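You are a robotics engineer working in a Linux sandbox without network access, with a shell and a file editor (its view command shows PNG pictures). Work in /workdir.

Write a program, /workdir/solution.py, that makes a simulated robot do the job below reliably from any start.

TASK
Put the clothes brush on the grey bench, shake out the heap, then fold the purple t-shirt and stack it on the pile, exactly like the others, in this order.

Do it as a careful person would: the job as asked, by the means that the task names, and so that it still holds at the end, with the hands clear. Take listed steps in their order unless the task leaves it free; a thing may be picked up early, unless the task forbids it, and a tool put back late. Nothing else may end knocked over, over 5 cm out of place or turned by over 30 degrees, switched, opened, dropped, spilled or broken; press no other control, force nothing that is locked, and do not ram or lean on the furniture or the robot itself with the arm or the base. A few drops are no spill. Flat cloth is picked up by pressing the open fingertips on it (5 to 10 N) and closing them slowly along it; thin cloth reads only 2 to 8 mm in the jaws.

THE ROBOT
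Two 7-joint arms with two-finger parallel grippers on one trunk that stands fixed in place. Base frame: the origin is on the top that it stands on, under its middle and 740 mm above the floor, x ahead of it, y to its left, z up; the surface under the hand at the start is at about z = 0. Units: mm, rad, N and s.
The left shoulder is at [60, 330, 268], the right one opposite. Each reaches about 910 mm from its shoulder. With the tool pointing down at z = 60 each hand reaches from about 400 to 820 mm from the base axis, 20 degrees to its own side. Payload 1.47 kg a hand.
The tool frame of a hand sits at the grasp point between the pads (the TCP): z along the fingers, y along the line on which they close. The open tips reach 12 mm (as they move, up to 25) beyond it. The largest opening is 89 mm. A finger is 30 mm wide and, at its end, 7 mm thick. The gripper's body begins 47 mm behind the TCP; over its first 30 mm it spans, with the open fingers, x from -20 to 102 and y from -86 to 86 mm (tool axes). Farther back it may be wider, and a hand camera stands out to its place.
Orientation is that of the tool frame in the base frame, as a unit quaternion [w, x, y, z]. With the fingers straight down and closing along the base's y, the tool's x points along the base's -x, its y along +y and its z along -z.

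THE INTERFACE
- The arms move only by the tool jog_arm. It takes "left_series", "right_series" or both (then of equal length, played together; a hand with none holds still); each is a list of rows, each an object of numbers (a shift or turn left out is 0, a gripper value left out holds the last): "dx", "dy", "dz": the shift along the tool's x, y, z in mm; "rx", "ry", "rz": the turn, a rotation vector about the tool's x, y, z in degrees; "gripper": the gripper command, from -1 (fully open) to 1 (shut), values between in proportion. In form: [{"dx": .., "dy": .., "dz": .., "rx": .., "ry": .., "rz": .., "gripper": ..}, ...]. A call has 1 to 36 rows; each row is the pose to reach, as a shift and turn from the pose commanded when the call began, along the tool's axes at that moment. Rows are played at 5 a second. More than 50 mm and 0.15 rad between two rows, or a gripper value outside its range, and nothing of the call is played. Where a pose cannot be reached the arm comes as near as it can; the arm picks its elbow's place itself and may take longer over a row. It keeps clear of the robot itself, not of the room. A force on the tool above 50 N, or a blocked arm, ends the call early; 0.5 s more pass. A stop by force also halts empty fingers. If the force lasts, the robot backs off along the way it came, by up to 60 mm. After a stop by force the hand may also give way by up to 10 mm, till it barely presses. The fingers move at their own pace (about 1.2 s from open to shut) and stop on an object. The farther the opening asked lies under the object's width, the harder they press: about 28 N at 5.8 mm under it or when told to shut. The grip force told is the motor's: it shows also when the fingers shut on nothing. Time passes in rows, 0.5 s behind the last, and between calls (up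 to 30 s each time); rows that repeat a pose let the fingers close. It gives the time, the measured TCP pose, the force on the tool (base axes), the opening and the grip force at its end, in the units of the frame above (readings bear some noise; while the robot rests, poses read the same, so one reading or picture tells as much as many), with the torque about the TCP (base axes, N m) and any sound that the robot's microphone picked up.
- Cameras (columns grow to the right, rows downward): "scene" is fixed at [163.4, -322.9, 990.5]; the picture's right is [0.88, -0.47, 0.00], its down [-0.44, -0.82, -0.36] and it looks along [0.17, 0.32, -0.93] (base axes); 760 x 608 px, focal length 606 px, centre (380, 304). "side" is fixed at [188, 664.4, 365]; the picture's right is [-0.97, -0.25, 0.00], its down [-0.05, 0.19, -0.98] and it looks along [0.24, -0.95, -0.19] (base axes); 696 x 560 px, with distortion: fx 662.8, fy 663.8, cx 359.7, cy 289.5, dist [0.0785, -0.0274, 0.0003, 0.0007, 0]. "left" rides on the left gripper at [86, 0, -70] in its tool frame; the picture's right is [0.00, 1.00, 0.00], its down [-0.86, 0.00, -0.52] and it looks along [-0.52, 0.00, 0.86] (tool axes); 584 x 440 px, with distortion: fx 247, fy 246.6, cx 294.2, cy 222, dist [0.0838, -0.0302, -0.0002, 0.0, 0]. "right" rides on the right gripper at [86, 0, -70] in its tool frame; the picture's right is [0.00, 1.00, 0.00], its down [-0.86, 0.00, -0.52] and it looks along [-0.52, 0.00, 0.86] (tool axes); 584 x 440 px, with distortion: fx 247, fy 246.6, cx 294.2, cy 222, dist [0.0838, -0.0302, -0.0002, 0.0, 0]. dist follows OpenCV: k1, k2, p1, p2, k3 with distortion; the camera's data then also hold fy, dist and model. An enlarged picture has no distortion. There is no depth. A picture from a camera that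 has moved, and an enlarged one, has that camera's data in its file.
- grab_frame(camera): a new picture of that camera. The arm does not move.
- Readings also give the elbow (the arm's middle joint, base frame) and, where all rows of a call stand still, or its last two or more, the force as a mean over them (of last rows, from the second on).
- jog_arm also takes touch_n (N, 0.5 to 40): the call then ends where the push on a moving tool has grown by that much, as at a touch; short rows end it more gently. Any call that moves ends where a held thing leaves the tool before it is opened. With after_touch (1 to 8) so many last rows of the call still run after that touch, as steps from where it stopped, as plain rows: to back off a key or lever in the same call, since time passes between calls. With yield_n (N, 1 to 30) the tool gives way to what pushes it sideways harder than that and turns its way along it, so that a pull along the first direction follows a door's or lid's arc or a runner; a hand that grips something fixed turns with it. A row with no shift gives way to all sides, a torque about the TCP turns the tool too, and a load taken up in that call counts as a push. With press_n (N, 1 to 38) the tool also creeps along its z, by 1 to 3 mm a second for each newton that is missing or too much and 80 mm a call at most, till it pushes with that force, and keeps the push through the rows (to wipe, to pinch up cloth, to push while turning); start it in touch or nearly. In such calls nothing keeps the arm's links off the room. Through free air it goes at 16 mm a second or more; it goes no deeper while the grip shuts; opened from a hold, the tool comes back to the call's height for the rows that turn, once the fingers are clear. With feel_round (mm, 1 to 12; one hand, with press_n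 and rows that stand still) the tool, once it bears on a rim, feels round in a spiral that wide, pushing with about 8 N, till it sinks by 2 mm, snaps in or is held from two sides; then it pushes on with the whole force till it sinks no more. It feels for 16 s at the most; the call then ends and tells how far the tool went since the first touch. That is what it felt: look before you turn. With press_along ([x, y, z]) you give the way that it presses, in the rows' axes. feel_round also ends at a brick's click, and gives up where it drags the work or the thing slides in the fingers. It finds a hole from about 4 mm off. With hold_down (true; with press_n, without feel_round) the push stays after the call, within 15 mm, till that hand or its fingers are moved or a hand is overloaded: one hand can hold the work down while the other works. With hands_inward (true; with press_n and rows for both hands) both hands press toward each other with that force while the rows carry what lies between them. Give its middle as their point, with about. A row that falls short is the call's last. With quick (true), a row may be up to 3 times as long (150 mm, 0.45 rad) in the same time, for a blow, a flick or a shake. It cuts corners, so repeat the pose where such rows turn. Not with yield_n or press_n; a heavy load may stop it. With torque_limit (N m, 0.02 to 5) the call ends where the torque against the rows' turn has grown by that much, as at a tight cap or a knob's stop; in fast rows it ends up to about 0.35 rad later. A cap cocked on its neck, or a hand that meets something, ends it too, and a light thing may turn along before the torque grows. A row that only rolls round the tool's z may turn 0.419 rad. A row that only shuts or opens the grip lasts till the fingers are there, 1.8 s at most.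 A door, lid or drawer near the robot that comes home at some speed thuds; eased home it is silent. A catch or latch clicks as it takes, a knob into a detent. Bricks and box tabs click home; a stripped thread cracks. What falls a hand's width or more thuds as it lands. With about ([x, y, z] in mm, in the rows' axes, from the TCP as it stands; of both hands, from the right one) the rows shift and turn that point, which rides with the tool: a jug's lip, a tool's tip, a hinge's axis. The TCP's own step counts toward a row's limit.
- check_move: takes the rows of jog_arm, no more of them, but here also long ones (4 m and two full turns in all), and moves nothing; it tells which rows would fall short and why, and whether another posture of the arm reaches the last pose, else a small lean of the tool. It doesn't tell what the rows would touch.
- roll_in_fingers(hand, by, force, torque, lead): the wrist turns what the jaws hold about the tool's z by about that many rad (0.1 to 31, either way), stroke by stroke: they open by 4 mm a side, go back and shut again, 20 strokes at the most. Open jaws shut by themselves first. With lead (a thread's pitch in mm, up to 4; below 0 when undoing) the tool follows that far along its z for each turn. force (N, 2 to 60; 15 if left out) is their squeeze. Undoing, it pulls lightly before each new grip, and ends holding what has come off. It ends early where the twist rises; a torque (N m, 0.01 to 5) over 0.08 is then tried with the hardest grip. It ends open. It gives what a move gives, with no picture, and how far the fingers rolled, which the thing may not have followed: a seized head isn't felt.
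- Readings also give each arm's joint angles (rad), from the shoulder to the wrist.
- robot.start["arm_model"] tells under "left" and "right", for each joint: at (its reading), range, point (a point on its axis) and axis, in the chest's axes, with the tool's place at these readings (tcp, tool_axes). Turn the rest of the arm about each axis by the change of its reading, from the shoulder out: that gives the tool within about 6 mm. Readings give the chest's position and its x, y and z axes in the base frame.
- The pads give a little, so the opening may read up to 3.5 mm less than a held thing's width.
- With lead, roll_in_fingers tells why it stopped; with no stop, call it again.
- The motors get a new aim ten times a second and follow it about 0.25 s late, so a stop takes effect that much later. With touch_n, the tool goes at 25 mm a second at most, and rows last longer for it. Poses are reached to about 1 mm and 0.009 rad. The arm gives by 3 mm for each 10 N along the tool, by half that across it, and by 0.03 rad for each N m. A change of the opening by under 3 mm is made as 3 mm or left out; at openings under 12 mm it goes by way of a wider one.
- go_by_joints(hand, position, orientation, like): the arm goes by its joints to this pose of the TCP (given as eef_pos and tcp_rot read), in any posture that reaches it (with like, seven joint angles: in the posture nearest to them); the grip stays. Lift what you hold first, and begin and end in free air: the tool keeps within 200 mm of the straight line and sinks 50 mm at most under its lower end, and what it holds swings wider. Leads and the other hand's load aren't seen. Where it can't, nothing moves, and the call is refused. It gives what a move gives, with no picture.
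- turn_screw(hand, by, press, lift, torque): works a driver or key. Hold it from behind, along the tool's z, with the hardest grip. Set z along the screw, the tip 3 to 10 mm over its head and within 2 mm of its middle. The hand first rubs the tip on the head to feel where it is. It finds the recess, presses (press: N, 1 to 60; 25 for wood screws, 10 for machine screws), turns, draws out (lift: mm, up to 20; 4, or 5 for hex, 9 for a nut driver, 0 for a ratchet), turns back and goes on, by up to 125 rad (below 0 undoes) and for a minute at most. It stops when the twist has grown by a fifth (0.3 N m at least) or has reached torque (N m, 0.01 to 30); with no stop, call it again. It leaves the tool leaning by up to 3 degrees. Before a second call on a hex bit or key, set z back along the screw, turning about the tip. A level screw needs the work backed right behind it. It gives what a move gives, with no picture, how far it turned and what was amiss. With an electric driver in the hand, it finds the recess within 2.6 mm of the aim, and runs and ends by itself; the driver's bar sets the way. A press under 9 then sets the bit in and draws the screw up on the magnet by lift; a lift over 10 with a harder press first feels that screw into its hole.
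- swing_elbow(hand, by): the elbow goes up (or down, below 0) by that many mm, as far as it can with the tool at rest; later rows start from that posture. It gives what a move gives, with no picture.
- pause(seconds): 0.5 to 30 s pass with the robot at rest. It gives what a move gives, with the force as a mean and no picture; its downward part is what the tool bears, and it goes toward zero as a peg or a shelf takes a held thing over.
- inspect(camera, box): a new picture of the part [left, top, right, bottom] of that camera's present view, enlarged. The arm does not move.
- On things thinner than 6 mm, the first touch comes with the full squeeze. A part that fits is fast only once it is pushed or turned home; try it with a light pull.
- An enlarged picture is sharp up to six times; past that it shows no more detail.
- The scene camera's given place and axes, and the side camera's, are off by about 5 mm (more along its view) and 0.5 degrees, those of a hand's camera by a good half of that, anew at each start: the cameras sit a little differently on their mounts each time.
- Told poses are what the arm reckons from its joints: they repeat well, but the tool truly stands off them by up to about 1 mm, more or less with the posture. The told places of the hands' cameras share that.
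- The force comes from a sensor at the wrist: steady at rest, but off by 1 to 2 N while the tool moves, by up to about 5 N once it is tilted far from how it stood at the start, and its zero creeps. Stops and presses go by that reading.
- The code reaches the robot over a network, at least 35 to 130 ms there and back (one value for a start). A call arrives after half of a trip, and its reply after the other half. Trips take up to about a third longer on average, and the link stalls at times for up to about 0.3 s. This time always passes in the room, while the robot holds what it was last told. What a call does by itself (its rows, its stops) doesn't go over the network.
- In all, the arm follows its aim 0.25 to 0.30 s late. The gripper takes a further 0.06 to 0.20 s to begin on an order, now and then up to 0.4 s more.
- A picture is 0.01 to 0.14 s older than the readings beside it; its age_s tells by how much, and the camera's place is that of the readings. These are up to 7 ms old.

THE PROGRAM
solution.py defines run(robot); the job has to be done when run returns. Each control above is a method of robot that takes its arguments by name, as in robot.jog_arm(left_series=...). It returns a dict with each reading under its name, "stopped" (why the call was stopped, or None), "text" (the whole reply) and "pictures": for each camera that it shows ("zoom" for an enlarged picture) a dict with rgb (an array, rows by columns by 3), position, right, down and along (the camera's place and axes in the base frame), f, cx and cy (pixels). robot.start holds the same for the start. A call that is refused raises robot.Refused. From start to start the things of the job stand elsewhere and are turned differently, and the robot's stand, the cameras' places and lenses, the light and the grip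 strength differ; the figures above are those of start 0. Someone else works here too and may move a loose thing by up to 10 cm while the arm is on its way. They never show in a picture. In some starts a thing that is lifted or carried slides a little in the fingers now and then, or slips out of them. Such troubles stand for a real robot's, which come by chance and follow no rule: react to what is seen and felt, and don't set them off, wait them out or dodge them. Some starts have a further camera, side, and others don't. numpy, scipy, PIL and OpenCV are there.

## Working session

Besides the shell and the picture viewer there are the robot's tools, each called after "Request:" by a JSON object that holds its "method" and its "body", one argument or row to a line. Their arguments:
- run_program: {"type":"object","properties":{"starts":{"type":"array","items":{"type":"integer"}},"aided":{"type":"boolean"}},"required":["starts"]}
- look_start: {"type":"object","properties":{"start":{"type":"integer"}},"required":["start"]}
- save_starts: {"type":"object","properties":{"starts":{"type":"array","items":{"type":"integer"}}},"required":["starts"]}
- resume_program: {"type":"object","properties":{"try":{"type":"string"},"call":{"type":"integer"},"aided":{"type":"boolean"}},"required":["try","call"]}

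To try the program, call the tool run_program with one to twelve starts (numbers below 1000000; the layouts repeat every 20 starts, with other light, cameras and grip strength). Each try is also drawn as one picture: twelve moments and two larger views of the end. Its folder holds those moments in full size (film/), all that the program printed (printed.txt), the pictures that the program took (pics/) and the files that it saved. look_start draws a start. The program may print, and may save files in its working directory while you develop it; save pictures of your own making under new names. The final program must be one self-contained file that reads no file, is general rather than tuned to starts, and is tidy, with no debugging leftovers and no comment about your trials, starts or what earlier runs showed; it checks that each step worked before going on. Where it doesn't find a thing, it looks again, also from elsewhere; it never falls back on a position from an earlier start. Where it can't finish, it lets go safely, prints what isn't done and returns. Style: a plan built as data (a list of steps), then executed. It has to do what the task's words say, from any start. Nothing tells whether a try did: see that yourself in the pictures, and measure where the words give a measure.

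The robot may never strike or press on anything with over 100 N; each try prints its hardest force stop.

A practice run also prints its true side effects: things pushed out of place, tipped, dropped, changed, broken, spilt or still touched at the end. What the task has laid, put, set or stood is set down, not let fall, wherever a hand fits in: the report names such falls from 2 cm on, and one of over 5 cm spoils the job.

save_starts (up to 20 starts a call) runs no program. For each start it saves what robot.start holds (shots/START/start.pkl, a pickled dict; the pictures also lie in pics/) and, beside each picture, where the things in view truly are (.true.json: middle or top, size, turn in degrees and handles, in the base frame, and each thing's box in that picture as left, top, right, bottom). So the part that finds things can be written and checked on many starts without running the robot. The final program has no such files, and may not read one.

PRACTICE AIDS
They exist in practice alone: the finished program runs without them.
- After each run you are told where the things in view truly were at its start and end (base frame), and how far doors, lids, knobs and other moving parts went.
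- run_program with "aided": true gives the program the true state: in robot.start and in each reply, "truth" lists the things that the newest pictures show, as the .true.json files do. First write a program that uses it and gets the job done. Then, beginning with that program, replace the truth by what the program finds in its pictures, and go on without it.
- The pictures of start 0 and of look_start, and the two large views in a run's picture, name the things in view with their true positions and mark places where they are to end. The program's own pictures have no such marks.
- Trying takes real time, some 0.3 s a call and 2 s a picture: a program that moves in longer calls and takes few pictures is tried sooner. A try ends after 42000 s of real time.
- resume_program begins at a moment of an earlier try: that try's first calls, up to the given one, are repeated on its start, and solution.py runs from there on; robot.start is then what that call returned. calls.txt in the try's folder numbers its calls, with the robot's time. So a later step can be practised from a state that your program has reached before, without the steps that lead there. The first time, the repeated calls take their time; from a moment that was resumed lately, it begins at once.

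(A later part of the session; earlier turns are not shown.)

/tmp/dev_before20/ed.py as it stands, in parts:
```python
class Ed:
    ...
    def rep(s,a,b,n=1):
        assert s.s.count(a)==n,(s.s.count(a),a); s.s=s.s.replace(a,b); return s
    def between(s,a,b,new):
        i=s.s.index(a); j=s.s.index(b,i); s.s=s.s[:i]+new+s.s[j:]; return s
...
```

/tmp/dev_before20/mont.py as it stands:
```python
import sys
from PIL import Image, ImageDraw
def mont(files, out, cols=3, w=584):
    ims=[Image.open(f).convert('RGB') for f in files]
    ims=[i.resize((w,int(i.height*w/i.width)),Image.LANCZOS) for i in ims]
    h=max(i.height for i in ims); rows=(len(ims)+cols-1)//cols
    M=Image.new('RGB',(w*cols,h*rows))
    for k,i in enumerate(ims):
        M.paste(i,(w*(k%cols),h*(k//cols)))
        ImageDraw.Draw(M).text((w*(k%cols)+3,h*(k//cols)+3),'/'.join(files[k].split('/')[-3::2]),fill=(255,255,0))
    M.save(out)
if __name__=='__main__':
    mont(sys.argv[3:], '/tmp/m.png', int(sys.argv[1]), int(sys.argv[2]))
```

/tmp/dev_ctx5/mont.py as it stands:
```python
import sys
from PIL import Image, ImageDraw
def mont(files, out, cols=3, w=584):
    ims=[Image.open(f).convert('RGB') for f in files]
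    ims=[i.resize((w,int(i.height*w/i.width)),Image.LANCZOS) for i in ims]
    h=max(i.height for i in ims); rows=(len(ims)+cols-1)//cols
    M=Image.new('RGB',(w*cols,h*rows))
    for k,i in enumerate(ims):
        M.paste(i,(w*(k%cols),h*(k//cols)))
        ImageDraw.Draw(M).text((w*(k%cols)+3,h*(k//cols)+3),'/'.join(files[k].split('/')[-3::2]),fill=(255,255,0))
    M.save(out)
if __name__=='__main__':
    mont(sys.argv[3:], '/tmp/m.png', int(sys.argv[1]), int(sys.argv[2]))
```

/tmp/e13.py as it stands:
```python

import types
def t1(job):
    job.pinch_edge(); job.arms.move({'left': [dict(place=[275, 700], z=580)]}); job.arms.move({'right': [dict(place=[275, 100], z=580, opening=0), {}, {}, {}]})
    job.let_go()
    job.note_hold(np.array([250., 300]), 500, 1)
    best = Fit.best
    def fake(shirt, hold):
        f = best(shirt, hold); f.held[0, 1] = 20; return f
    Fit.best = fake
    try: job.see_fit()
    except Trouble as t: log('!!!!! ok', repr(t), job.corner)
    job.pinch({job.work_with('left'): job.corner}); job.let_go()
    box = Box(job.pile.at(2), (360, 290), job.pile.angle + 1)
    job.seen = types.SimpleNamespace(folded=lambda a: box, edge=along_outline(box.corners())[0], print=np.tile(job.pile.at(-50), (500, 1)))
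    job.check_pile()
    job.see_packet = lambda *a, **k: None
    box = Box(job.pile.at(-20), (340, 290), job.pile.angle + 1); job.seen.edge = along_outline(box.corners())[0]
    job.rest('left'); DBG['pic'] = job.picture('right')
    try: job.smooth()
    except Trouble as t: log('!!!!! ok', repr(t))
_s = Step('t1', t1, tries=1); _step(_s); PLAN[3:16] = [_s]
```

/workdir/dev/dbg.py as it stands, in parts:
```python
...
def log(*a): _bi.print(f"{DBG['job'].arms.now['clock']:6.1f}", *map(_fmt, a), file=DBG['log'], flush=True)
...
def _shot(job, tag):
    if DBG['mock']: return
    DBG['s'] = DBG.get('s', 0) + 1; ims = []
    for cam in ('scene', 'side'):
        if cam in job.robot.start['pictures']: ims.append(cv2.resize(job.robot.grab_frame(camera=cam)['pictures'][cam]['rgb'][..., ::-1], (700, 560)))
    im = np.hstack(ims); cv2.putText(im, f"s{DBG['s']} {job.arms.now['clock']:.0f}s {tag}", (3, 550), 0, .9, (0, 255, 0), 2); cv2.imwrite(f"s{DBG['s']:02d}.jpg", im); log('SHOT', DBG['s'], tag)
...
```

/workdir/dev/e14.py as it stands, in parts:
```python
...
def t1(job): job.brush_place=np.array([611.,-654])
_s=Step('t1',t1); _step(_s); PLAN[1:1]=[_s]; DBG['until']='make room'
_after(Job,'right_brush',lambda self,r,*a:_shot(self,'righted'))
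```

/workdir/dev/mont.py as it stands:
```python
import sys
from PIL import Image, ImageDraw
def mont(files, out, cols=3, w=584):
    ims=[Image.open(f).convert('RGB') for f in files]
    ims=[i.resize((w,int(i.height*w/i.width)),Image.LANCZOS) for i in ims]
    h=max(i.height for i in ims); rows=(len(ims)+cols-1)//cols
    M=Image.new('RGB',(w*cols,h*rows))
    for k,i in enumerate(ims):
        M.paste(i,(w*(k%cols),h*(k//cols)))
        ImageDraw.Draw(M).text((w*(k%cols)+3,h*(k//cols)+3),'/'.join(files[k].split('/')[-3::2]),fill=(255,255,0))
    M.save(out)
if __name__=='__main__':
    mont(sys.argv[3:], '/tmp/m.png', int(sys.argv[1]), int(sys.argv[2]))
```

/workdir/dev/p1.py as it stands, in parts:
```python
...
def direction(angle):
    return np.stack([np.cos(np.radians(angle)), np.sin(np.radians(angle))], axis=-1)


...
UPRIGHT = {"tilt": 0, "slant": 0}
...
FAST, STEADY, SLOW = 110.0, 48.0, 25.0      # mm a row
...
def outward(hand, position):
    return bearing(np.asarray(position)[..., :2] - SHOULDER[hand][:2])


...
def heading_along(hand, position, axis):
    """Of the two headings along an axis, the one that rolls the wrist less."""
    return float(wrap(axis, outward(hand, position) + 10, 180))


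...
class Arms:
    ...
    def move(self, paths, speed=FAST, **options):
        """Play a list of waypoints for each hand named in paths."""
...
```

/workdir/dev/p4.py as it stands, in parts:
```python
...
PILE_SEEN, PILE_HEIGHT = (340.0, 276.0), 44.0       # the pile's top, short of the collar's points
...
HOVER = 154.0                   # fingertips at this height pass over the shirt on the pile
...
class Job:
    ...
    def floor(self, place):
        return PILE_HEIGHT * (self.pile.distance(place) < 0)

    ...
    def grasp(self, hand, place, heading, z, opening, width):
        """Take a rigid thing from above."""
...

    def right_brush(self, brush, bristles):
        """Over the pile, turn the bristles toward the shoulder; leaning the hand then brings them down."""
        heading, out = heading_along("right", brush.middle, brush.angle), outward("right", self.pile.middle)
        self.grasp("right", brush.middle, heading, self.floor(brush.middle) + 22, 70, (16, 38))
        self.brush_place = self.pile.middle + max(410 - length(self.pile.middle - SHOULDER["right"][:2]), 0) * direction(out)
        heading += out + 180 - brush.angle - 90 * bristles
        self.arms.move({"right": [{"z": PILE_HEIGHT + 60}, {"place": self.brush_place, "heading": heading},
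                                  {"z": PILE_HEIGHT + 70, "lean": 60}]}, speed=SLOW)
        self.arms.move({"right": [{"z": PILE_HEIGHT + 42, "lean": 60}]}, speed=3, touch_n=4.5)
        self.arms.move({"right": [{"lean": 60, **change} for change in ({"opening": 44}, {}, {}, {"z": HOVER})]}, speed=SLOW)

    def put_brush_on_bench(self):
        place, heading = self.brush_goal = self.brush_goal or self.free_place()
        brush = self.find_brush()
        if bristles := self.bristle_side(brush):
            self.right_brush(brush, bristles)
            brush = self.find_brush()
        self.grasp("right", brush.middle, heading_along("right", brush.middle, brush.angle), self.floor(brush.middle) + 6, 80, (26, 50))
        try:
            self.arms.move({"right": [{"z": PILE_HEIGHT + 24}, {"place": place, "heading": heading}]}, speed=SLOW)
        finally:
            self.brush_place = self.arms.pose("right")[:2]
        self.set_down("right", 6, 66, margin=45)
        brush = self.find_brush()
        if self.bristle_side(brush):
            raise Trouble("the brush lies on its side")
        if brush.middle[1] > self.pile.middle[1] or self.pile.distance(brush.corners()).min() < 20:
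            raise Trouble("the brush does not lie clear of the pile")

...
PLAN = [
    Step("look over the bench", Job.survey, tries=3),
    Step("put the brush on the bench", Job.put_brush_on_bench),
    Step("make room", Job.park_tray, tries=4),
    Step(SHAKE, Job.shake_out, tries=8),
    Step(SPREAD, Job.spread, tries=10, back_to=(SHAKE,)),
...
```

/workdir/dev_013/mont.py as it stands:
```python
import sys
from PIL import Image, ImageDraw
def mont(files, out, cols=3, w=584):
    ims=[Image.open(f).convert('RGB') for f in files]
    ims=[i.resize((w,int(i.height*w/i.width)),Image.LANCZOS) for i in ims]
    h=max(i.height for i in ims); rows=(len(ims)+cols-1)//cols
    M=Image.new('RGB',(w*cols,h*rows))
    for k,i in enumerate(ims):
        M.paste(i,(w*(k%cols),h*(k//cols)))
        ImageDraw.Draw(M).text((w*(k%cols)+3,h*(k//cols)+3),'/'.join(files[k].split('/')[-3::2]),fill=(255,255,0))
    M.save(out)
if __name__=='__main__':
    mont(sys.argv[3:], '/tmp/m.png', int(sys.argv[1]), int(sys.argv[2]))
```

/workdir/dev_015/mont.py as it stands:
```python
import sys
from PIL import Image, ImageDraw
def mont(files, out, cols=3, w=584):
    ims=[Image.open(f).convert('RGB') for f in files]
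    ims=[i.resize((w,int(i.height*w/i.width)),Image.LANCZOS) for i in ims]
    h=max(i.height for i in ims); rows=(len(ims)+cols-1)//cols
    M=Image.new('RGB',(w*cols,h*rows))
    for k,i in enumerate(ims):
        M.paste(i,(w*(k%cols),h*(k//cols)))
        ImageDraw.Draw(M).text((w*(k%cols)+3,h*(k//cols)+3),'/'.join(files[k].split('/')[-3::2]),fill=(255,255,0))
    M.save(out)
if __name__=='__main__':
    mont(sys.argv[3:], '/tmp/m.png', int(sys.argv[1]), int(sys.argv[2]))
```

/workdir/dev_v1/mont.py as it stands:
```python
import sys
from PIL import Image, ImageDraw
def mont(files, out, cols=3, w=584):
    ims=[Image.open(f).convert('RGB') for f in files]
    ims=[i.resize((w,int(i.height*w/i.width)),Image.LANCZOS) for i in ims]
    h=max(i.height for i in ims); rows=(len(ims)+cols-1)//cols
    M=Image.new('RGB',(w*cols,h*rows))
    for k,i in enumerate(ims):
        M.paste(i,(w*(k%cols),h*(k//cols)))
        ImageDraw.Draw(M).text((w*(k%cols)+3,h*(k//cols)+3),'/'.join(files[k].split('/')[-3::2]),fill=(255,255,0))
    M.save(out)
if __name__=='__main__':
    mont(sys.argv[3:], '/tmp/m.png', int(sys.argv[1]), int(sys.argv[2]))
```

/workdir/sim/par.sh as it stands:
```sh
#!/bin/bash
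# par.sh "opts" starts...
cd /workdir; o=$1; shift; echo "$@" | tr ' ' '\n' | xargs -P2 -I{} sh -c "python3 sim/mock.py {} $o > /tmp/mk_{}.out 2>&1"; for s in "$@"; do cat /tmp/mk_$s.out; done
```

```bash
cd /workdir; grep -v UNWIND runs/035_start137/log.txt | cut -c1-150 | head -70; ls runs/035_start137 runs/035_start137/pics | grep -v json | tr '\n' ' '; python3 dev/mont.py 4 440 $(ls runs/035_start137/pics/*right.png | sed -n 4,15p)
```

```text
  38.5 ===== look over the bench real 0 min
  45.0   jog 6 {quick: True}  | l [272, 589, 310, 51, 0] gap 88.7 g0.1 F[0.1, 0.0, 0.0] e[-38, 297, 547] q[-0.5, -0.5, -0.3, -0.2, 0.2]
  45.0 > find (pile, right, [390.0, -407.5], (340.0, 276.0), 44.0) 
  46.6   jog 4 {quick: True}  | r [390, -408, 340, -13, 22] gap 88.4 g0.1 F[0.1, 0.5, 0.6] e[-119, -311, 505] q[-0.1, -0.8, -0.1, -0.1, 0.1]
  46.6 < find Box([396.6, -402.2], (342.4, 275.9), -13.5)
  46.6 ===== t1 real 0 min
  46.6 ===== put the brush on the bench real 0 min
  46.6 > free_place () 
  48.7   jog 4 {quick: True}  | r [469, -604, 340, -34, 22] gap 88.4 g0.1 F[-0.2, 0.2, -0.2] e[23, -335, 563] q[-0.3, -0.3, -0.3, -0.1, 0.1]
  48.7 < free_place ([505.0, -685.0], 45.0)
  48.7 > find (brush, right, [611.0, -654.0], (114.0, 42.0), 30.0) {tolerance: 24}
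  50.7   jog 4 {quick: True}  | r [569, -629, 341, -30, 22] gap 88.4 g0.2 F[-0.1, 0.0, -0.2] e[120, -361, 558] q[-0.2, 0.1, -0.3, 0.0, -0.0]
  50.7 < find Box([616.8, -661.9], (113.8, 28.5), 46.5)
  50.7 > grasp (right, [616.8, -661.9], 46.5, 22.0, 70, (16, 38)) 
  55.5   jog 15 {}  | r [617, -661, 67, 47, 0] gap 69.6 g0.0 F[-0.2, 0.0, -0.1] e[272, -441, 445] q[-0.5, 0.8, -0.1, 0.1, -1.4]
  58.0   jog 9 {touch_n: 6}  | r [618, -662, 23, 47, 0] gap 69.6 g0.0 F[0.0, 0.1, 0.1] e[282, -447, 429] q[-0.5, 0.8, -0.1, 0.1, -1.4]
  61.8   jog 9 {}  | r [618, -662, 24, 47, 0] gap 29.9 g26.8 F[0.7, -0.4, 2.9] e[281, -445, 430] q[-0.5, 0.8, -0.1, 0.1, -1.4]
  66.9   jog 22 {}  | r [460, -416, 113, 78, 36] gap 29.9 g26.8 F[0.1, 0.6, -0.3] e[36, -326, 565] q[-0.2, -0.3, -0.0, 0.1, -1.6]
  69.6   jog 10 {touch_n: 4.5}  | r [461, -416, 86, 78, 36] gap 29.9 g26.6 F[-0.2, 0.3, -0.4] e[78, -336, 565] q[-0.1, -0.1, -0.1, 0.0, -1.6]
  72.1   jog 9 {}  | r [460, -416, 154, 78, 38] gap 43.5 g0.0 F[0.2, 0.0, 0.6] e[-13, -313, 556] q[-0.2, -0.4, 0.0, 0.1, -1.6]
  72.1 SHOT 1 righted
  72.1 > find (brush, right, [460.9, -416.0], (114.0, 42.0), 30.0) {tolerance: 24}
  74.7   jog 9 {quick: True}  | r [412, -405, 339, -12, 22] gap 88.7 g0.2 F[0.0, 0.2, 0.2] e[-79, -240, 515] q[-0.5, -0.8, 0.2, 0.2, -0.2]
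  76.8   jog 4 {quick: True}  | r [432, -389, 341, -9, 22] gap 88.7 g0.1 F[-0.2, 0.1, 0.5] e[-69, -251, 524] q[-0.5, -0.7, 0.2, 0.2, -0.2]
  78.9   jog 4 {quick: True}  | r [400, -346, 339, -3, 22] gap 88.7 g0.0 F[-0.1, 0.4, 0.1] e[-106, -242, 499] q[-0.4, -0.9, 0.2, 0.3, -0.2]
  82.2   jog 4 {quick: True}  | r [484, -470, 340, -18, 22] gap 88.7 g0.0 F[0.1, 0.0, 0.4] e[-16, -323, 556] q[-0.2, -0.4, -0.1, -0.1, 0.1]
  84.4   jog 5 {quick: True}  | r [412, -274, 338, 9, 22] gap 88.7 g0.1 F[-0.2, 0.4, -0.2] e[-106, -337, 515] q[0.1, -0.8, 0.1, 0.1, -0.0]
  84.4 !!!!! put the brush on the bench Trouble('the brush is not in sight') 
  86.9   jog 2 {quick: True}  | l [269, 592, 310, 51, 0] gap 88.7 g0.0 F[0.0, -0.3, -0.2] e[-38, 296, 547] q[-0.5, -0.5, -0.3, -0.2, 0.2]
  89.5   jog 6 {quick: True}  | r [302, -559, 309, -43, 0] gap 88.7 g0.0 F[-0.2, 0.4, 0.0] e[-42, -308, 547] q[-0.4, -0.5, -0.3, -0.1, 0.2]
  90.6   jog 2 {quick: True}  | l [270, 590, 310, 51, 0] gap 88.7 g0.2 F[0.0, 0.0, -0.1] e[-38, 296, 547] q[-0.5, -0.5, -0.3, -0.2, 0.2]
  90.6 ===== put the brush on the bench real 1 min
  90.6 > find (brush, right, [460.9, -416.0], (114.0, 42.0), 30.0) {tolerance: 24}
  92.9   jog 4 {quick: True}  | r [411, -408, 340, -13, 22] gap 88.7 g0.1 F[-0.1, 0.3, 0.0] e[-100, -316, 519] q[-0.1, -0.7, -0.1, -0.1, 0.1]
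  95.0   jog 4 {quick: True}  | r [432, -388, 340, -9, 22] gap 88.7 g0.0 F[0.1, 0.4, 0.0] e[-84, -321, 528] q[-0.1, -0.7, -0.1, -0.1, 0.0]
  96.9   jog 4 {quick: True}  | r [399, -346, 340, -3, 22] gap 88.7 g0.1 F[-0.2, 0.6, -0.2] e[-119, -326, 505] q[-0.0, -0.8, -0.0, -0.0, 0.0]
  96.9 < find Box([403.1, -778.8], (91.4, 47.3), 70.0)
  96.9 > grasp (right, [403.1, -778.8], -110.0, 6.0, 80, (26, 50)) 
 103.9   jog 23 {}  | r [405, -778, 51, -110, 52] gap 79.5 g0.0 F[0.2, 0.6, -0.1] e[169, -496, 490] q[-1.0, 0.6, 0.1, 0.0, 0.9]
 105.7   jog 9 {touch_n: 6} stopped in row 6 (right hand): the force on the tool changed by as much as was asked; the commanded pose now lies on the r
 124.7   jog 11 {}  | r [405, -777, 38, -110, 53] gap 3.2 g6.8 F[0.0, 0.5, 0.0] e[177, -506, 477] q[-1.0, 0.6, 0.1, 0.1, 0.9]
 128.3   jog 11 {}  | r [406, -778, 158, -110, 52] gap 79.5 g0.0 F[0.4, 0.6, 0.2] e[117, -413, 548] q[-1.0, 0.2, 0.1, 0.0, 1.0]
 128.3 !!!!! put the brush on the bench Trouble('the fingers did not close on the thing') 
 129.4   jog 2 {quick: True}  | l [270, 590, 310, 51, 0] gap 88.7 g0.1 F[0.2, -0.3, 0.2] e[-38, 296, 547] q[-0.5, -0.5, -0.3, -0.2, 0.2]
 131.7   jog 7 {quick: True}  | r [301, -559, 310, -44, 0] gap 88.4 g0.0 F[-0.2, 0.1, -0.4] e[3, -254, 550] q[-0.9, -0.5, 0.1, 0.0, -0.0]
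 132.7   jog 2 {quick: True}  | l [270, 590, 310, 51, 0] gap 88.7 g0.1 F[0.1, -0.3, 0.1] e[-38, 296, 547] q[-0.5, -0.5, -0.3, -0.2, 0.2]
 132.7 ===== put the brush on the bench real 4 min
 132.7 > find (brush, right, [403.1, -778.8], (114.0, 42.0), 30.0) {tolerance: 24}
 134.4   jog 3 {quick: True}  | r [373, -739, 341, -53, 22] gap 88.4 g0.1 F[-0.4, 0.3, -0.1] e[55, -323, 566] q[-0.9, -0.2, 0.0, 0.0, -0.0]
 136.5   jog 4 {quick: True}  | r [391, -721, 340, -50, 22] gap 88.4 g0.0 F[0.1, 0.4, 0.1] e[54, -321, 566] q[-0.9, -0.2, 0.0, 0.0, -0.0]
 138.7   jog 4 {quick: True}  | r [304, -668, 340, -54, 22] gap 88.4 g0.0 F[-0.1, 0.6, 0.2] e[1, -243, 547] q[-1.0, -0.5, 0.0, 0.0, -0.0]
 141.8   jog 6 {quick: True}  | r [441, -810, 341, -51, 56] gap 88.4 g0.0 F[0.1, 0.5, 0.5] e[75, -348, 565] q[-0.9, -0.1, 0.0, -0.0, 0.0]
 144.9   jog 6 {quick: True}  | r [365, -596, 339, -41, 22] gap 88.4 g0.1 F[-0.3, 0.2, 0.2] e[-15, -238, 541] q[-0.8, -0.6, 0.1, 0.1, -0.1]
 144.9 !!!!! put the brush on the bench Trouble('the brush is not in sight') 
 146.6   jog 2 {quick: True}  | l [270, 590, 310, 51, 0] gap 88.7 g0.0 F[0.1, -0.3, 0.2] e[-38, 296, 547] q[-0.5, -0.5, -0.3, -0.2, 0.2]
 147.8   jog 3 {quick: True}  | r [300, -560, 310, -44, 0] gap 88.4 g0.1 F[-0.3, 0.2, -0.2] e[0, -256, 550] q[-0.9, -0.5, 0.1, 0.0, -0.0]
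 148.9   jog 2 {quick: True}  | l [270, 591, 310, 51, 0] gap 88.7 g0.1 F[0.0, -0.1, 0.0] e[-38, 297, 547] q[-0.5, -0.5, -0.3, -0.2, 0.2]
 148.9 ===== put the brush on the bench real 5 min
 148.9 > find (brush, right, [403.1, -778.8], (114.0, 42.0), 30.0) {tolerance: 24}
 150.9   jog 3 {quick: True}  | r [373, -737, 340, -52, 22] gap 88.4 g0.0 F[-0.1, 0.3, 0.1] e[54, -324, 566] q[-0.9, -0.2, -0.0, -0.0, 0.0]
 153.4   jog 4 {quick: True}  | r [391, -721, 339, -50, 22] gap 88.4 g0.1 F[0.1, 0.1, 0.0] e[55, -323, 566] q[-0.9, -0.2, 0.0, 0.0, -0.0]
 156.0   jog 4 {quick: True}  | r [305, -669, 339, -54, 22] gap 88.4 g0.1 F[0.0, 0.1, 0.1] e[0, -243, 546] q[-1.0, -0.5, 0.0, 0.0, -0.0]
 159.2   jog 6 {quick: True}  | r [440, -810, 340, -52, 56] gap 88.4 g0.1 F[0.1, 0.4, 0.4] e[75, -348, 565] q[-0.9, -0.1, 0.0, -0.0, 0.0]
 162.5   jog 6 {quick: True}  | r [366, -598, 339, -41, 22] gap 88.4 g0.1 F[-0.2, 0.3, 0.3] e[-15, -241, 542] q[-0.8, -0.6, 0.1, 0.1, -0.1]
 162.5 !!!!! put the brush on the bench Trouble('the brush is not in sight') 
 164.2   jog 2 {quick: True}  | l [270, 590, 310, 51, 0] gap 88.7 g0.0 F[0.1, 0.0, 0.4] e[-38, 297, 547] q[-0.5, -0.5, -0.3, -0.2, 0.2]
 165.6   jog 3 {quick: True}  | r [300, -559, 310, -44, 0] gap 88.4 g0.2 F[0.0, 0.2, 0.2] e[-2, -256, 550] q[-0.8, -0.5, 0.1, 0.0, -0.0]
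 166.7   jog 2 {quick: True}  | l [270, 590, 310, 51, 0] gap 88.7 g0.0 F[0.0, -0.1, 0.1] e[-39, 296, 547] q[-0.5, -0.5, -0.3, -0.2, 0.2]
 166.7 ===== put the brush on the bench real 5 min
 166.7 > find (brush, right, [403.1, -778.8], (114.0, 42.0), 30.0) {tolerance: 24}
runs/035_start137: calls.txt film film.png log.txt pics printed.txt s01.jpg solution.py  runs/035_start137/pics: 029_left.png 030_right.png 034_right.png 036_right.png 039_right.png 040_right.png 050_scene.png 052_right.png 054_right.png 058_right.png 060_right.png 063_right.png 069_right.png 072_right.png 074_right.png 075_right.png 087_right.png 089_right.png 092_right.png 094_right.png 096_right.png 102_right.png 104_right.png 107_right.png 109_right.png 111_right.png 117_right.png 119_right.png 121_right.png 124_right.png 126_right.png 131_right.png 134_right.png 136_right.png 138_right.png 141_right.png 
```

View /tmp/m.png

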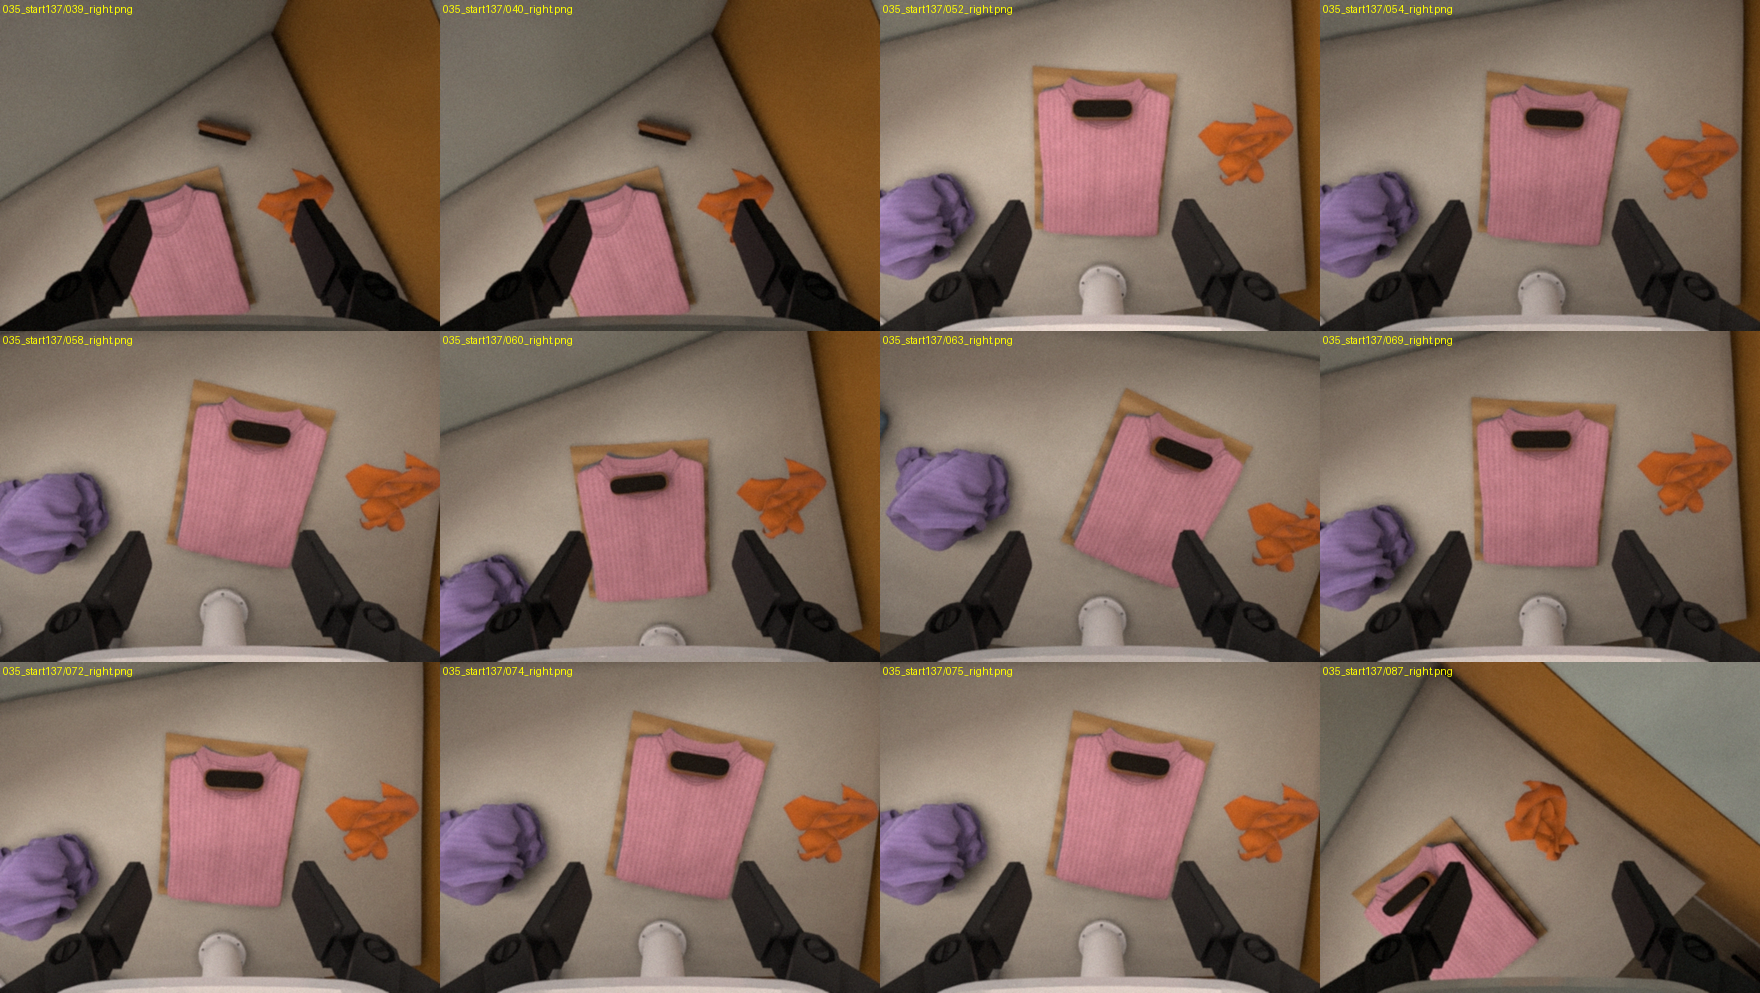

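```bash
cd /workdir/dev; cat > /tmp/f5.py <<'EOF'
from ed import Ed
with Ed('p4.py') as e:
    e.between('    def right_brush', '    def put_brush_on_bench', '''    def right_brush(self, brush, bristles):
        """Stand the brush on the edge of its bristles, over the pile, and draw the lower finger out from under it."""
        heading, out = heading_along("right", brush.middle, brush.angle), outward("right", self.pile.middle)
        side = bristles * direction(heading) @ direction(brush.angle)
        self.grasp("right", brush.middle, heading, self.floor(brush.middle) + 22, 70, (16, 38))
        place = self.brush_place = self.pile.middle
        self.arms.move({"right": [{"z": PILE_HEIGHT + 50}, {"place": place, "heading": out}, {"slant": -50 * side}, {}]}, speed=SLOW)
        self.arms.move({"right": [{"z": PILE_HEIGHT + 27}]}, speed=3, touch_n=4.5)
        self.arms.move({"right": [{"opening": 44}, {}, {}, {"place": place + 55 * direction(out + 90 * side)},
                                  {"z": HOVER}, UPRIGHT]}, speed=SLOW)

''')
with Ed('e14.py') as e:
    e.rep("DBG['until']='make room'", "DBG['until']='make room'; PLAN[2].tries=1; PLAN[3:]=PLAN[3:4]")
EOF
PYTHONPATH=. python3 /tmp/f5.py; bash mk.sh p1.py p2.py p3.py p4.py dbg.py e14.py; sed -i "s/if cam in job.robot.start\['pictures'\]/if cam == 'scene'/" ../solution.py
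```

```text
(no output)
```

Request:
{"method": "resume_program", "body": {
  "try": "032_start137",
  "call": 19
}}

```text
start 137: the program ran to its end; ended at 107 s after 34 calls; force stops 0; side effects: clothes brush tipped; picture: runs/036_start137/film.png
truly, at the start (base frame, mm): clothes brush middle [401.0, -300.0, 59.0], turned -21.0 degrees; grey bench top [345.0, -153.0, 0.0], turned -90.0 degrees; purple t-shirt middle [353.0, 35.0, 44.0], its own corners (two of the hem, then the upper outer ends) [[447.0, 42.0, 3.0], [343.0, 16.0, 2.0], [434.0, 159.0, 12.0], [422.0, -25.0, 1.0]], the middle of its top edge [244.0, 66.0, 4.0], 12% lying open; laundry tray middle [409.0, 368.0, 25.0], turned 153.0 degrees; folded pink t-shirt middle [397.0, -402.0, 34.0], turned -104.0 degrees; folded grey t-shirt middle [412.0, -396.0, 14.0], turned -107.0 degrees; shirt board middle [404.0, -399.0, 3.0], turned -105.0 degrees
truly, at the end (base frame, mm): clothes brush middle [497.0, -685.0, 20.0], turned 45.0 degrees; grey bench top [345.0, -153.0, 0.0], turned -90.0 degrees; purple t-shirt middle [353.0, 35.0, 44.0], its own corners (two of the hem, then the upper outer ends) [[447.0, 42.0, 3.0], [343.0, 16.0, 2.0], [434.0, 159.0, 12.0], [422.0, -25.0, 1.0]], the middle of its top edge [244.0, 66.0, 4.0], 12% lying open; folded pink t-shirt middle [397.0, -402.0, 34.0], turned -104.0 degrees; orange cloth middle [357.0, -727.0, 20.0], its own corners [[300.0, -677.0, 1.0], [266.0, -742.0, 8.0], [453.0, -758.0, 1.0], [405.0, -635.0, 1.0]], 23% lying open; folded grey t-shirt middle [412.0, -396.0, 14.0], turned -107.0 degrees; shirt board middle [404.0, -399.0, 3.0], turned -105.0 degrees; laundry tray middle [409.0, 368.0, 25.0], turned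 153.0 degrees
done: look over the bench
done: t1
could not put the brush on the bench: the brush lies on its side
not done: put the brush on the bench, make room
```

```bash
cd /workdir; grep -v UNWIND runs/036_start137/log.txt | cut -c1-170 | sed -n 12,50p
```

```text
  51.4   jog 4 {quick: True}  | r [568, -629, 341, -31, 22] gap 88.4 g0.1 F[-0.4, 0.3, -0.2] e[121, -361, 558] q[-0.2, 0.1, -0.3, 0.0, -0.0]
  51.4 < find Box([617.2, -662.3], (114.3, 28.6), 47.0)
  51.4 > grasp (right, [617.2, -662.3], 47.0, 22.0, 70, (16, 38)) 
  56.1   jog 15 {}  | r [619, -664, 67, 47, 0] gap 69.6 g0.1 F[-0.1, -0.1, -0.2] e[272, -442, 444] q[-0.5, 0.8, -0.1, 0.1, -1.4]
  58.8   jog 10 {touch_n: 6}  | r [620, -664, 22, 47, 0] gap 69.6 g0.0 F[-0.1, 0.3, 0.0] e[282, -449, 427] q[-0.5, 0.8, -0.1, 0.1, -1.4]
  62.6   jog 9 {}  | r [621, -665, 25, 47, 0] gap 29.9 g27.3 F[-1.1, -0.1, 4.7] e[283, -447, 427] q[-0.5, 0.8, -0.1, 0.1, -1.4]
  68.4   jog 25 {}  | r [395, -401, 93, -12, -1] gap 29.9 g27.1 F[0.3, 0.5, -0.8] e[146, -317, 553] q[-0.0, 0.1, 0.3, -0.8, 1.0]
  70.7   jog 8 {touch_n: 4.5}  | r [396, -402, 71, -12, 0] gap 29.9 g27.4 F[0.1, 0.3, -0.6] e[163, -317, 547] q[-0.0, 0.2, 0.3, -0.9, 1.1]
  75.6   jog 20 {}  | r [408, -347, 154, -12, 0] gap 43.5 g0.1 F[0.1, 0.3, 0.0] e[8, -328, 561] q[-0.0, -0.4, -0.0, -0.0, 0.2]
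  75.6 SHOT 1 righted
  75.6 > find (brush, right, [396.5, -401.4], (114.0, 42.0), 30.0) {tolerance: 24}
  77.5   jog 5 {quick: True}  | r [393, -401, 340, -12, 21] gap 88.7 g0.1 F[0.0, 0.1, 0.0] e[-116, -316, 508] q[-0.1, -0.8, -0.1, -0.1, 0.1]
  77.5 < find Box([397.0, -415.3], (110.8, 28.5), -11.5)
  77.5 > grasp (right, [397.0, -415.3], -11.5, 50.0, 80, (26, 50)) 
  79.9   jog 6 {}  | r [397, -416, 95, -11, 0] gap 80.0 g0.1 F[-0.2, 0.0, 0.3] e[43, -337, 565] q[-0.1, -0.2, -0.2, -0.1, -0.0]
  82.3   jog 9 {touch_n: 6}  | r [398, -416, 50, -11, 0] gap 79.5 g0.1 F[0.1, 0.2, -0.1] e[80, -341, 565] q[-0.1, -0.1, -0.2, -0.0, -0.0]
  86.7   jog 10 {}  | r [398, -416, 50, -11, 0] gap 29.9 g26.0 F[-0.7, 0.3, 0.9] e[80, -340, 565] q[-0.1, -0.1, -0.2, -0.0, -0.0]
  90.2   jog 13 {}  | r [505, -685, 68, 45, 0] gap 29.9 g25.5 F[0.6, 0.0, -0.8] e[220, -424, 501] q[-0.5, 0.5, -0.2, 0.2, -1.6]
  91.2   jog 2 {}  | r [504, -685, 51, 45, 0] gap 29.9 g25.3 F[0.0, 0.4, -0.5] e[225, -427, 496] q[-0.5, 0.5, -0.2, 0.2, -1.6]
  95.4   jog 16 {touch_n: 4.5} stopped in row 16 (right hand): the force on the tool changed by as much as was asked; the commanded pose now lies on the row's line, as fa
  99.7   jog 13 {}  | r [505, -684, 115, 45, 0] gap 66.4 g0.0 F[-0.3, 0.4, -0.2] e[205, -416, 513] q[-0.5, 0.4, -0.2, 0.1, -1.5]
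  99.7 > find (brush, right, [505.3, -684.8], (114.0, 42.0), 30.0) {tolerance: 24}
 101.8   jog 7 {quick: True}  | r [466, -654, 340, -38, 22] gap 88.7 g0.2 F[-0.1, 0.5, -0.3] e[48, -341, 565] q[-0.4, -0.2, -0.3, -0.1, 0.1]
 101.8 < find Box([500.1, -688.9], (115.5, 30.3), 45.0)
 101.8 !!!!! put the brush on the bench Trouble('the brush lies on its side') 
 104.7   jog 2 {quick: True}  | l [269, 591, 310, 51, 0] gap 88.7 g0.0 F[0.0, -0.3, -0.1] e[-39, 296, 547] q[-0.5, -0.5, -0.3, -0.2, 0.2]
 106.2   jog 4 {quick: True}  | r [300, -559, 309, -44, 0] gap 88.7 g0.1 F[-0.2, 0.2, 0.3] e[-41, -303, 547] q[-0.4, -0.5, -0.3, -0.1, 0.1]
 107.3   jog 2 {quick: True}  | l [270, 590, 310, 51, 0] gap 88.7 g0.1 F[0.0, -0.2, 0.1] e[-38, 296, 547] q[-0.5, -0.5, -0.3, -0.2, 0.2]
```

```bash
cd /workdir/dev; sed -i 's/{"slant": -50 \* side}/{"slant": -60 * side}/; s/\[{"z": PILE_HEIGHT + 50}, {"place": place, "heading": out}/[{"z": PILE_HEIGHT + 60}, {"place": place, "heading": out}/; s/{"z": PILE_HEIGHT + 27}\]}, speed=3/{"z": PILE_HEIGHT + 23}]}, speed=3/; s/\[{"opening": 44}, {}, {}, {"place": place + 55/[{"opening": 37}, {}, {}, {"place": place + 55/' p4.py; grep -A10 "def right_brush" p4.py; bash mk.sh p1.py p2.py p3.py p4.py dbg.py e14.py; sed -i "s/if cam in job.robot.start\['pictures'\]/if cam == 'scene'/" ../solution.py
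```

```text
    def right_brush(self, brush, bristles):
        """Stand the brush on the edge of its bristles, over the pile, and draw the lower finger out from under it."""
        heading, out = heading_along("right", brush.middle, brush.angle), outward("right", self.pile.middle)
        side = bristles * direction(heading) @ direction(brush.angle)
        self.grasp("right", brush.middle, heading, self.floor(brush.middle) + 22, 70, (16, 38))
        place = self.brush_place = self.pile.middle
        self.arms.move({"right": [{"z": PILE_HEIGHT + 60}, {"place": place, "heading": out}, {"slant": -60 * side}, {}]}, speed=SLOW)
        self.arms.move({"right": [{"z": PILE_HEIGHT + 23}]}, speed=3, touch_n=4.5)
        self.arms.move({"right": [{"opening": 37}, {}, {}, {"place": place + 55 * direction(out + 90 * side)},
                                  {"z": HOVER}, UPRIGHT]}, speed=SLOW)
```

Request:
{"method": "resume_program", "body": {
  "try": "032_start137",
  "call": 19
}}

```text
start 137: the program ran to its end; ended at 104 s after 31 calls; force stops 0; side effects: none; picture: runs/037_start137/film.png
truly, at the start (base frame, mm): clothes brush middle [401.0, -300.0, 59.0], turned -21.0 degrees; grey bench top [345.0, -153.0, 0.0], turned -90.0 degrees; purple t-shirt middle [353.0, 35.0, 44.0], its own corners (two of the hem, then the upper outer ends) [[447.0, 42.0, 3.0], [343.0, 16.0, 2.0], [434.0, 159.0, 12.0], [422.0, -25.0, 1.0]], the middle of its top edge [244.0, 66.0, 4.0], 12% lying open; laundry tray middle [409.0, 368.0, 25.0], turned 153.0 degrees; folded pink t-shirt middle [397.0, -402.0, 34.0], turned -104.0 degrees; folded grey t-shirt middle [412.0, -396.0, 14.0], turned -107.0 degrees; shirt board middle [404.0, -399.0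, 3.0], turned -105.0 degrees
truly, at the end (base frame, mm): clothes brush middle [504.0, -688.0, 15.0], turned 45.0 degrees; grey bench top [345.0, -153.0, 0.0], turned -90.0 degrees; purple t-shirt middle [353.0, 35.0, 44.0], its own corners (two of the hem, then the upper outer ends) [[447.0, 42.0, 3.0], [343.0, 16.0, 2.0], [434.0, 159.0, 12.0], [422.0, -25.0, 1.0]], the middle of its top edge [244.0, 66.0, 4.0], 12% lying open; orange cloth middle [357.0, -727.0, 20.0], its own corners [[300.0, -677.0, 1.0], [266.0, -742.0, 8.0], [453.0, -758.0, 1.0], [405.0, -635.0, 1.0]], 23% lying open; laundry tray middle [409.0, 368.0, 25.0], turned 153.0 degrees; folded pink t-shirt middle [397.0, -400.0, 34.0], turned -104.0 degrees; folded grey t-shirt middle [412.0, -395.0, 14.0], turned -107.0 degrees; shirt board middle [405.0, -398.0, 3.0], turned -105.0 degrees
done: look over the bench
done: t1
done: put the brush on the bench
limit
```

```bash
cd /workdir; grep -v UNWIND runs/037_start137/log.txt | sed 's/stopped in row \([0-9]*\)[^|]*/STOP \1 /' | cut -c1-170 | sed -n 16,40p
```

```text
  59.6   jog 10 {touch_n: 6}  | r [619, -664, 21, 48, 0] gap 69.6 g0.0 F[0.0, 0.3, -0.1] e[283, -448, 425] q[-0.5, 0.8, -0.1, 0.1, -1.4]
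  63.5   jog 9 {}  | r [620, -665, 25, 48, 0] gap 29.9 g26.8 F[0.2, -0.5, 3.6] e[282, -448, 428] q[-0.5, 0.8, -0.1, 0.1, -1.4]
  69.7   jog 27 {}  | r [397, -401, 103, -12, 0] gap 29.9 g27.1 F[0.1, 0.4, -0.8] e[179, -311, 540] q[0.0, 0.2, 0.4, -0.9, 1.1]
  73.3   jog 12 {touch_n: 4.5} STOP 12 | r [397, -402, 67, -12, 0] gap 29.9 g27.6 F[0.4, 0.8, -0.3] e[206, -310, 526] q[0.0, 0.3, 0.3, -0.9, 1.2]
  78.0   jog 20 {}  | r [409, -348, 155, -12, 0] gap 37.1 g0.0 F[-0.1, 0.1, -0.1] e[9, -327, 561] q[-0.1, -0.3, 0.0, -0.0, 0.2]
  78.0 SHOT 1 righted
  78.0 > find (brush, right, [396.5, -402.4], (114.0, 42.0), 30.0) {tolerance: 24}
  80.0   jog 6 {quick: True}  | r [392, -402, 340, -12, 21] gap 88.7 g0.0 F[0.0, 0.0, 0.3] e[-116, -314, 508] q[-0.1, -0.8, -0.1, -0.1, 0.1]
  80.0 < find Box([402.9, -389.2], (120.1, 40.9), -11.0)
  80.0 > grasp (right, [402.9, -389.2], -11.0, 50.0, 80, (26, 50)) 
  82.3   jog 6 {}  | r [404, -389, 94, -11, 0] gap 80.0 g0.1 F[0.4, 0.3, 0.0] e[45, -334, 565] q[-0.1, -0.2, -0.1, -0.0, 0.1]
  84.8   jog 9 {touch_n: 6}  | r [404, -389, 51, -11, 0] gap 80.0 g0.1 F[-0.2, 0.0, 0.0] e[81, -337, 565] q[-0.1, -0.1, -0.1, -0.0, 0.0]
  88.7   jog 10 {}  | r [404, -389, 50, -11, 0] gap 41.5 g26.7 F[-0.2, 0.2, 0.1] e[83, -337, 565] q[-0.1, -0.1, -0.1, -0.0, 0.0]
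  92.2   jog 14 {}  | r [507, -685, 69, 45, 0] gap 41.5 g27.1 F[0.2, 0.2, -0.5] e[217, -426, 502] q[-0.5, 0.5, -0.2, 0.1, -1.5]
  93.2   jog 2 {}  | r [506, -685, 50, 45, 0] gap 41.5 g26.7 F[0.0, -0.1, -0.3] e[226, -430, 494] q[-0.5, 0.5, -0.2, 0.1, -1.5]
  97.1   jog 16 {touch_n: 4.5}  | r [506, -685, 6, 45, 0] gap 41.5 g26.9 F[-0.8, 1.3, 2.6] e[240, -440, 478] q[-0.5, 0.6, -0.2, 0.2, -1.6]
 100.4   jog 13 {}  | r [505, -685, 113, 45, 0] gap 66.4 g0.1 F[0.0, 0.2, -0.2] e[203, -419, 514] q[-0.5, 0.4, -0.2, 0.1, -1.5]
 100.4 > find (brush, right, [506.7, -685.0], (114.0, 42.0), 30.0) {tolerance: 24}
 102.6   jog 7 {quick: True}  | r [468, -654, 340, -39, 22] gap 88.4 g0.1 F[0.0, 0.3, 0.2] e[50, -340, 565] q[-0.4, -0.2, -0.2, -0.1, 0.0]
 102.6 < find Box([508.1, -689.4], (115.6, 42.4), 45.0)
 102.6 ===== make room real 2 min
```

```bash
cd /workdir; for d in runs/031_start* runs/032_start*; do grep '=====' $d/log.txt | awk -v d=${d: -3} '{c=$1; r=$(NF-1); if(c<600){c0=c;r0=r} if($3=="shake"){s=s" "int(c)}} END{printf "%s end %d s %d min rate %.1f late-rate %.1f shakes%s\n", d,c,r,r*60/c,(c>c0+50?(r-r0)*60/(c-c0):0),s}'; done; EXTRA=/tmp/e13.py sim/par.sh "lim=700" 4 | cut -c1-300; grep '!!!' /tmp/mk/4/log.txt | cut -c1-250
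```

```text
100 end 1086 s 233 min rate 12.9 late-rate 13.2 shakes 104 561
104 end 452 s 69 min rate 9.1 late-rate 0.0 shakes 82 234 309 336 359 380 404
106 end 1302 s 268 min rate 12.3 late-rate 12.5 shakes 81 254 344 882 1062 1145 1234
107 end 586 s 117 min rate 12.0 late-rate 0.0 shakes 85
108 end 651 s 136 min rate 12.5 late-rate 7.1 shakes 90 230
109 end 1201 s 269 min rate 13.4 late-rate 14.5 shakes 76 658 1036
110 end 908 s 188 min rate 12.4 late-rate 11.3 shakes 82 265
111 end 975 s 221 min rate 13.6 late-rate 15.1 shakes 79 503 579 902
112 end 1238 s 257 min rate 12.5 late-rate 12.6 shakes 107 583 756 1130 1238
114 end 1181 s 269 min rate 13.7 late-rate 13.6 shakes 86 782 879
118 end 530 s 110 min rate 12.4 late-rate 0.0 shakes 81
119 end 815 s 200 min rate 14.7 late-rate 10.7 shakes 88 259 342
121 end 615 s 150 min rate 14.6 late-rate 0.0 shakes 80
122 end 792 s 177 min rate 13.4 late-rate 12.2 shakes 89 247 792
123 end 583 s 124 min rate 12.8 late-rate 0.0 shakes 83
124 end 851 s 193 min rate 13.6 late-rate 12.7 shakes 79 197 359 487 799 851
125 end 531 s 114 min rate 12.9 late-rate 0.0 shakes 83
131 end 715 s 171 min rate 14.3 late-rate 14.9 shakes 80 715
132 end 673 s 159 min rate 14.2 late-rate 9.9 shakes 88 274
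133 end 790 s 186 min rate 14.1 late-rate 14.2 shakes 85 230 358 444
134 end 611 s 141 min rate 13.8 late-rate 0.0 shakes 86
135 end 866 s 188 min rate 13.0 late-rate 14.2 shakes 123 728
136 end 821 s 192 min rate 14.0 late-rate 12.2 shakes 82 236 318 409
137 end 646 s 142 min rate 13.2 late-rate 0.9 shakes 90
4 ['360, 290'] FAIL edges [21, 417, -64, 433] neck [60.0, 299.0] z 1..65 tray 5 awake 65s t 293 pics 21 swings 31 60s {'ARM-bulge R@t1': (-11, 121), 'ARM-off L@t1': (-2, 135)}
 163.5 !!!!! ok Trouble('the shirt lies twisted') ([336.0, 423.5], 34.1)
```

```bash
cd /workdir; cat > /tmp/h.py <<'EOF'
import re,glob,ast,numpy as np
H=[]
for d in sorted(glob.glob('/workdir/runs/032_start*')):
    ends=None; out=[]
    for l in open(d+'/log.txt'):
        if '> note_hold' in l: hx=float(re.search(r'\(\[(\S+),',l)[1])
        if ' FIT ' in l:
            m=re.search(r'ends (\[\[.*?\]\])',l); ends=np.array(ast.literal_eval(m[1])) if m else None; held=np.array(ast.literal_eval(re.search(r'held (\[\[.*?\]\])',l)[1]))[:,1]; new=True
        if '> second_fold' in l and new:
            out.append(f"| held {held.round()} " + (f"rough {(ends[:,0]-146-hx).round()}" if ends is not None else 'none')); new=False; fresh=True
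        if '< second_fold' in l and fresh:
            g=np.array([float(x) for x in re.findall(r': \(\[(\S+),',l)]); b=np.array(ast.literal_eval(re.search(r'\}, (\[.*?\])',l)[1]))
            h=ends[:,0]-146-(g-b-282); H.append(h); out.append(f"OK {h.round()}"); fresh=False
    print(d[-3:],*out)
print(np.mean(H,0),np.std(H,0))
EOF
python3 /tmp/h.py; python3 dev/neck.py 032 | cut -c1-150
```

```text
121 | held [-136. -132.] rough [134. 136.] OK [138. 140.]
122 | held [-140. -146.] rough [139. 146.] OK [149. 144.]
123 | held [-134. -128.] rough [132. 132.] OK [141. 136.]
124 | held [-132.  -81.] rough [144.  92.]
125 | held [-133. -148.] rough [144. 150.] OK [143. 146.]
131 | held [-134. -138.] rough [142. 139.] OK [143. 136.]
132 | held [-146. -164.] rough [146. 164.] OK [143. 148.]
133 | held [-123. -131.] rough [134. 133.] OK [142. 140.]
134 | held [-134. -136.] rough [142. 135.] OK [142. 130.]
135 | held [-144. -137.] rough [146. 137.] OK [146. 126.]
136 | held [-127. -125.] rough [142. 126.] OK [143. 124.]
137 | held [-132. -148.] rough [134. 148.] OK [139. 140.]
[142.7        137.24545455] [2.85529811 7.54975781]
121 held [-136. -132.] strip W283 neck -1 first 117 second 131 hemW 262| packet W287 neck 0| 6/2 8/1 8/-1 4/1 8/0 W291
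122 held [-140. -146.] strip W292 neck 28 first 144 second 114 hemW 274| packet W299 neck 37| 53/7 56/8 58/9 56/10 57/10 W311 57/10 W312
122
123 held [-134. -128.] strip W281 neck 4 first 122 second 132 hemW 271| packet W285 neck 1| 25/10 20/10 15/10 11/11 13/11 W284
124
125 held [-133. -148.] strip W288 neck -2 first 130 second 119 hemW 271| packet W302 neck -1| 8/2 7/3 2/1 W288
131 held [-134. -138.] strip W286 neck 14 first 135 second 125 hemW 279| packet W296 neck 7| 18/3 19/3 19/2 21/2 20/-1 15/1 16/3
131
132 held [-146. -164.] strip W290 neck 14 first 133 second 119 hemW 284| packet W286 neck 15| 23/6 45/9 41/10 27/9 W287
133 held [-123. -131.] strip W277 neck 6 first 126 second 120 hemW 252| packet W280 neck 13| 30/8 16/8 20/7 19/10
134 held [-134. -136.] strip W286 neck 15 first 132 second 115 hemW 277| packet W289 neck 21| 33/0 38/2 36/2 W286
135 held [-144. -137.] strip W292 neck 21 first 142 second 109 hemW 267| packet W299 neck 29| 53/15 48/12 47/12 44/10 55/10 54/11 55/12 W301 W304
135
136 held [-127. -125.] strip W288 neck 2 first 134 second 130 hemW 281| packet W299 neck -3| 7/-5 2/-4 8/-5 10/-4 W305
137 held [-132. -148.] strip W286 neck 19 first 133 second 122 hemW 275| packet W294 neck 24| 27/12 28/11 40/12 38/12 W288
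```

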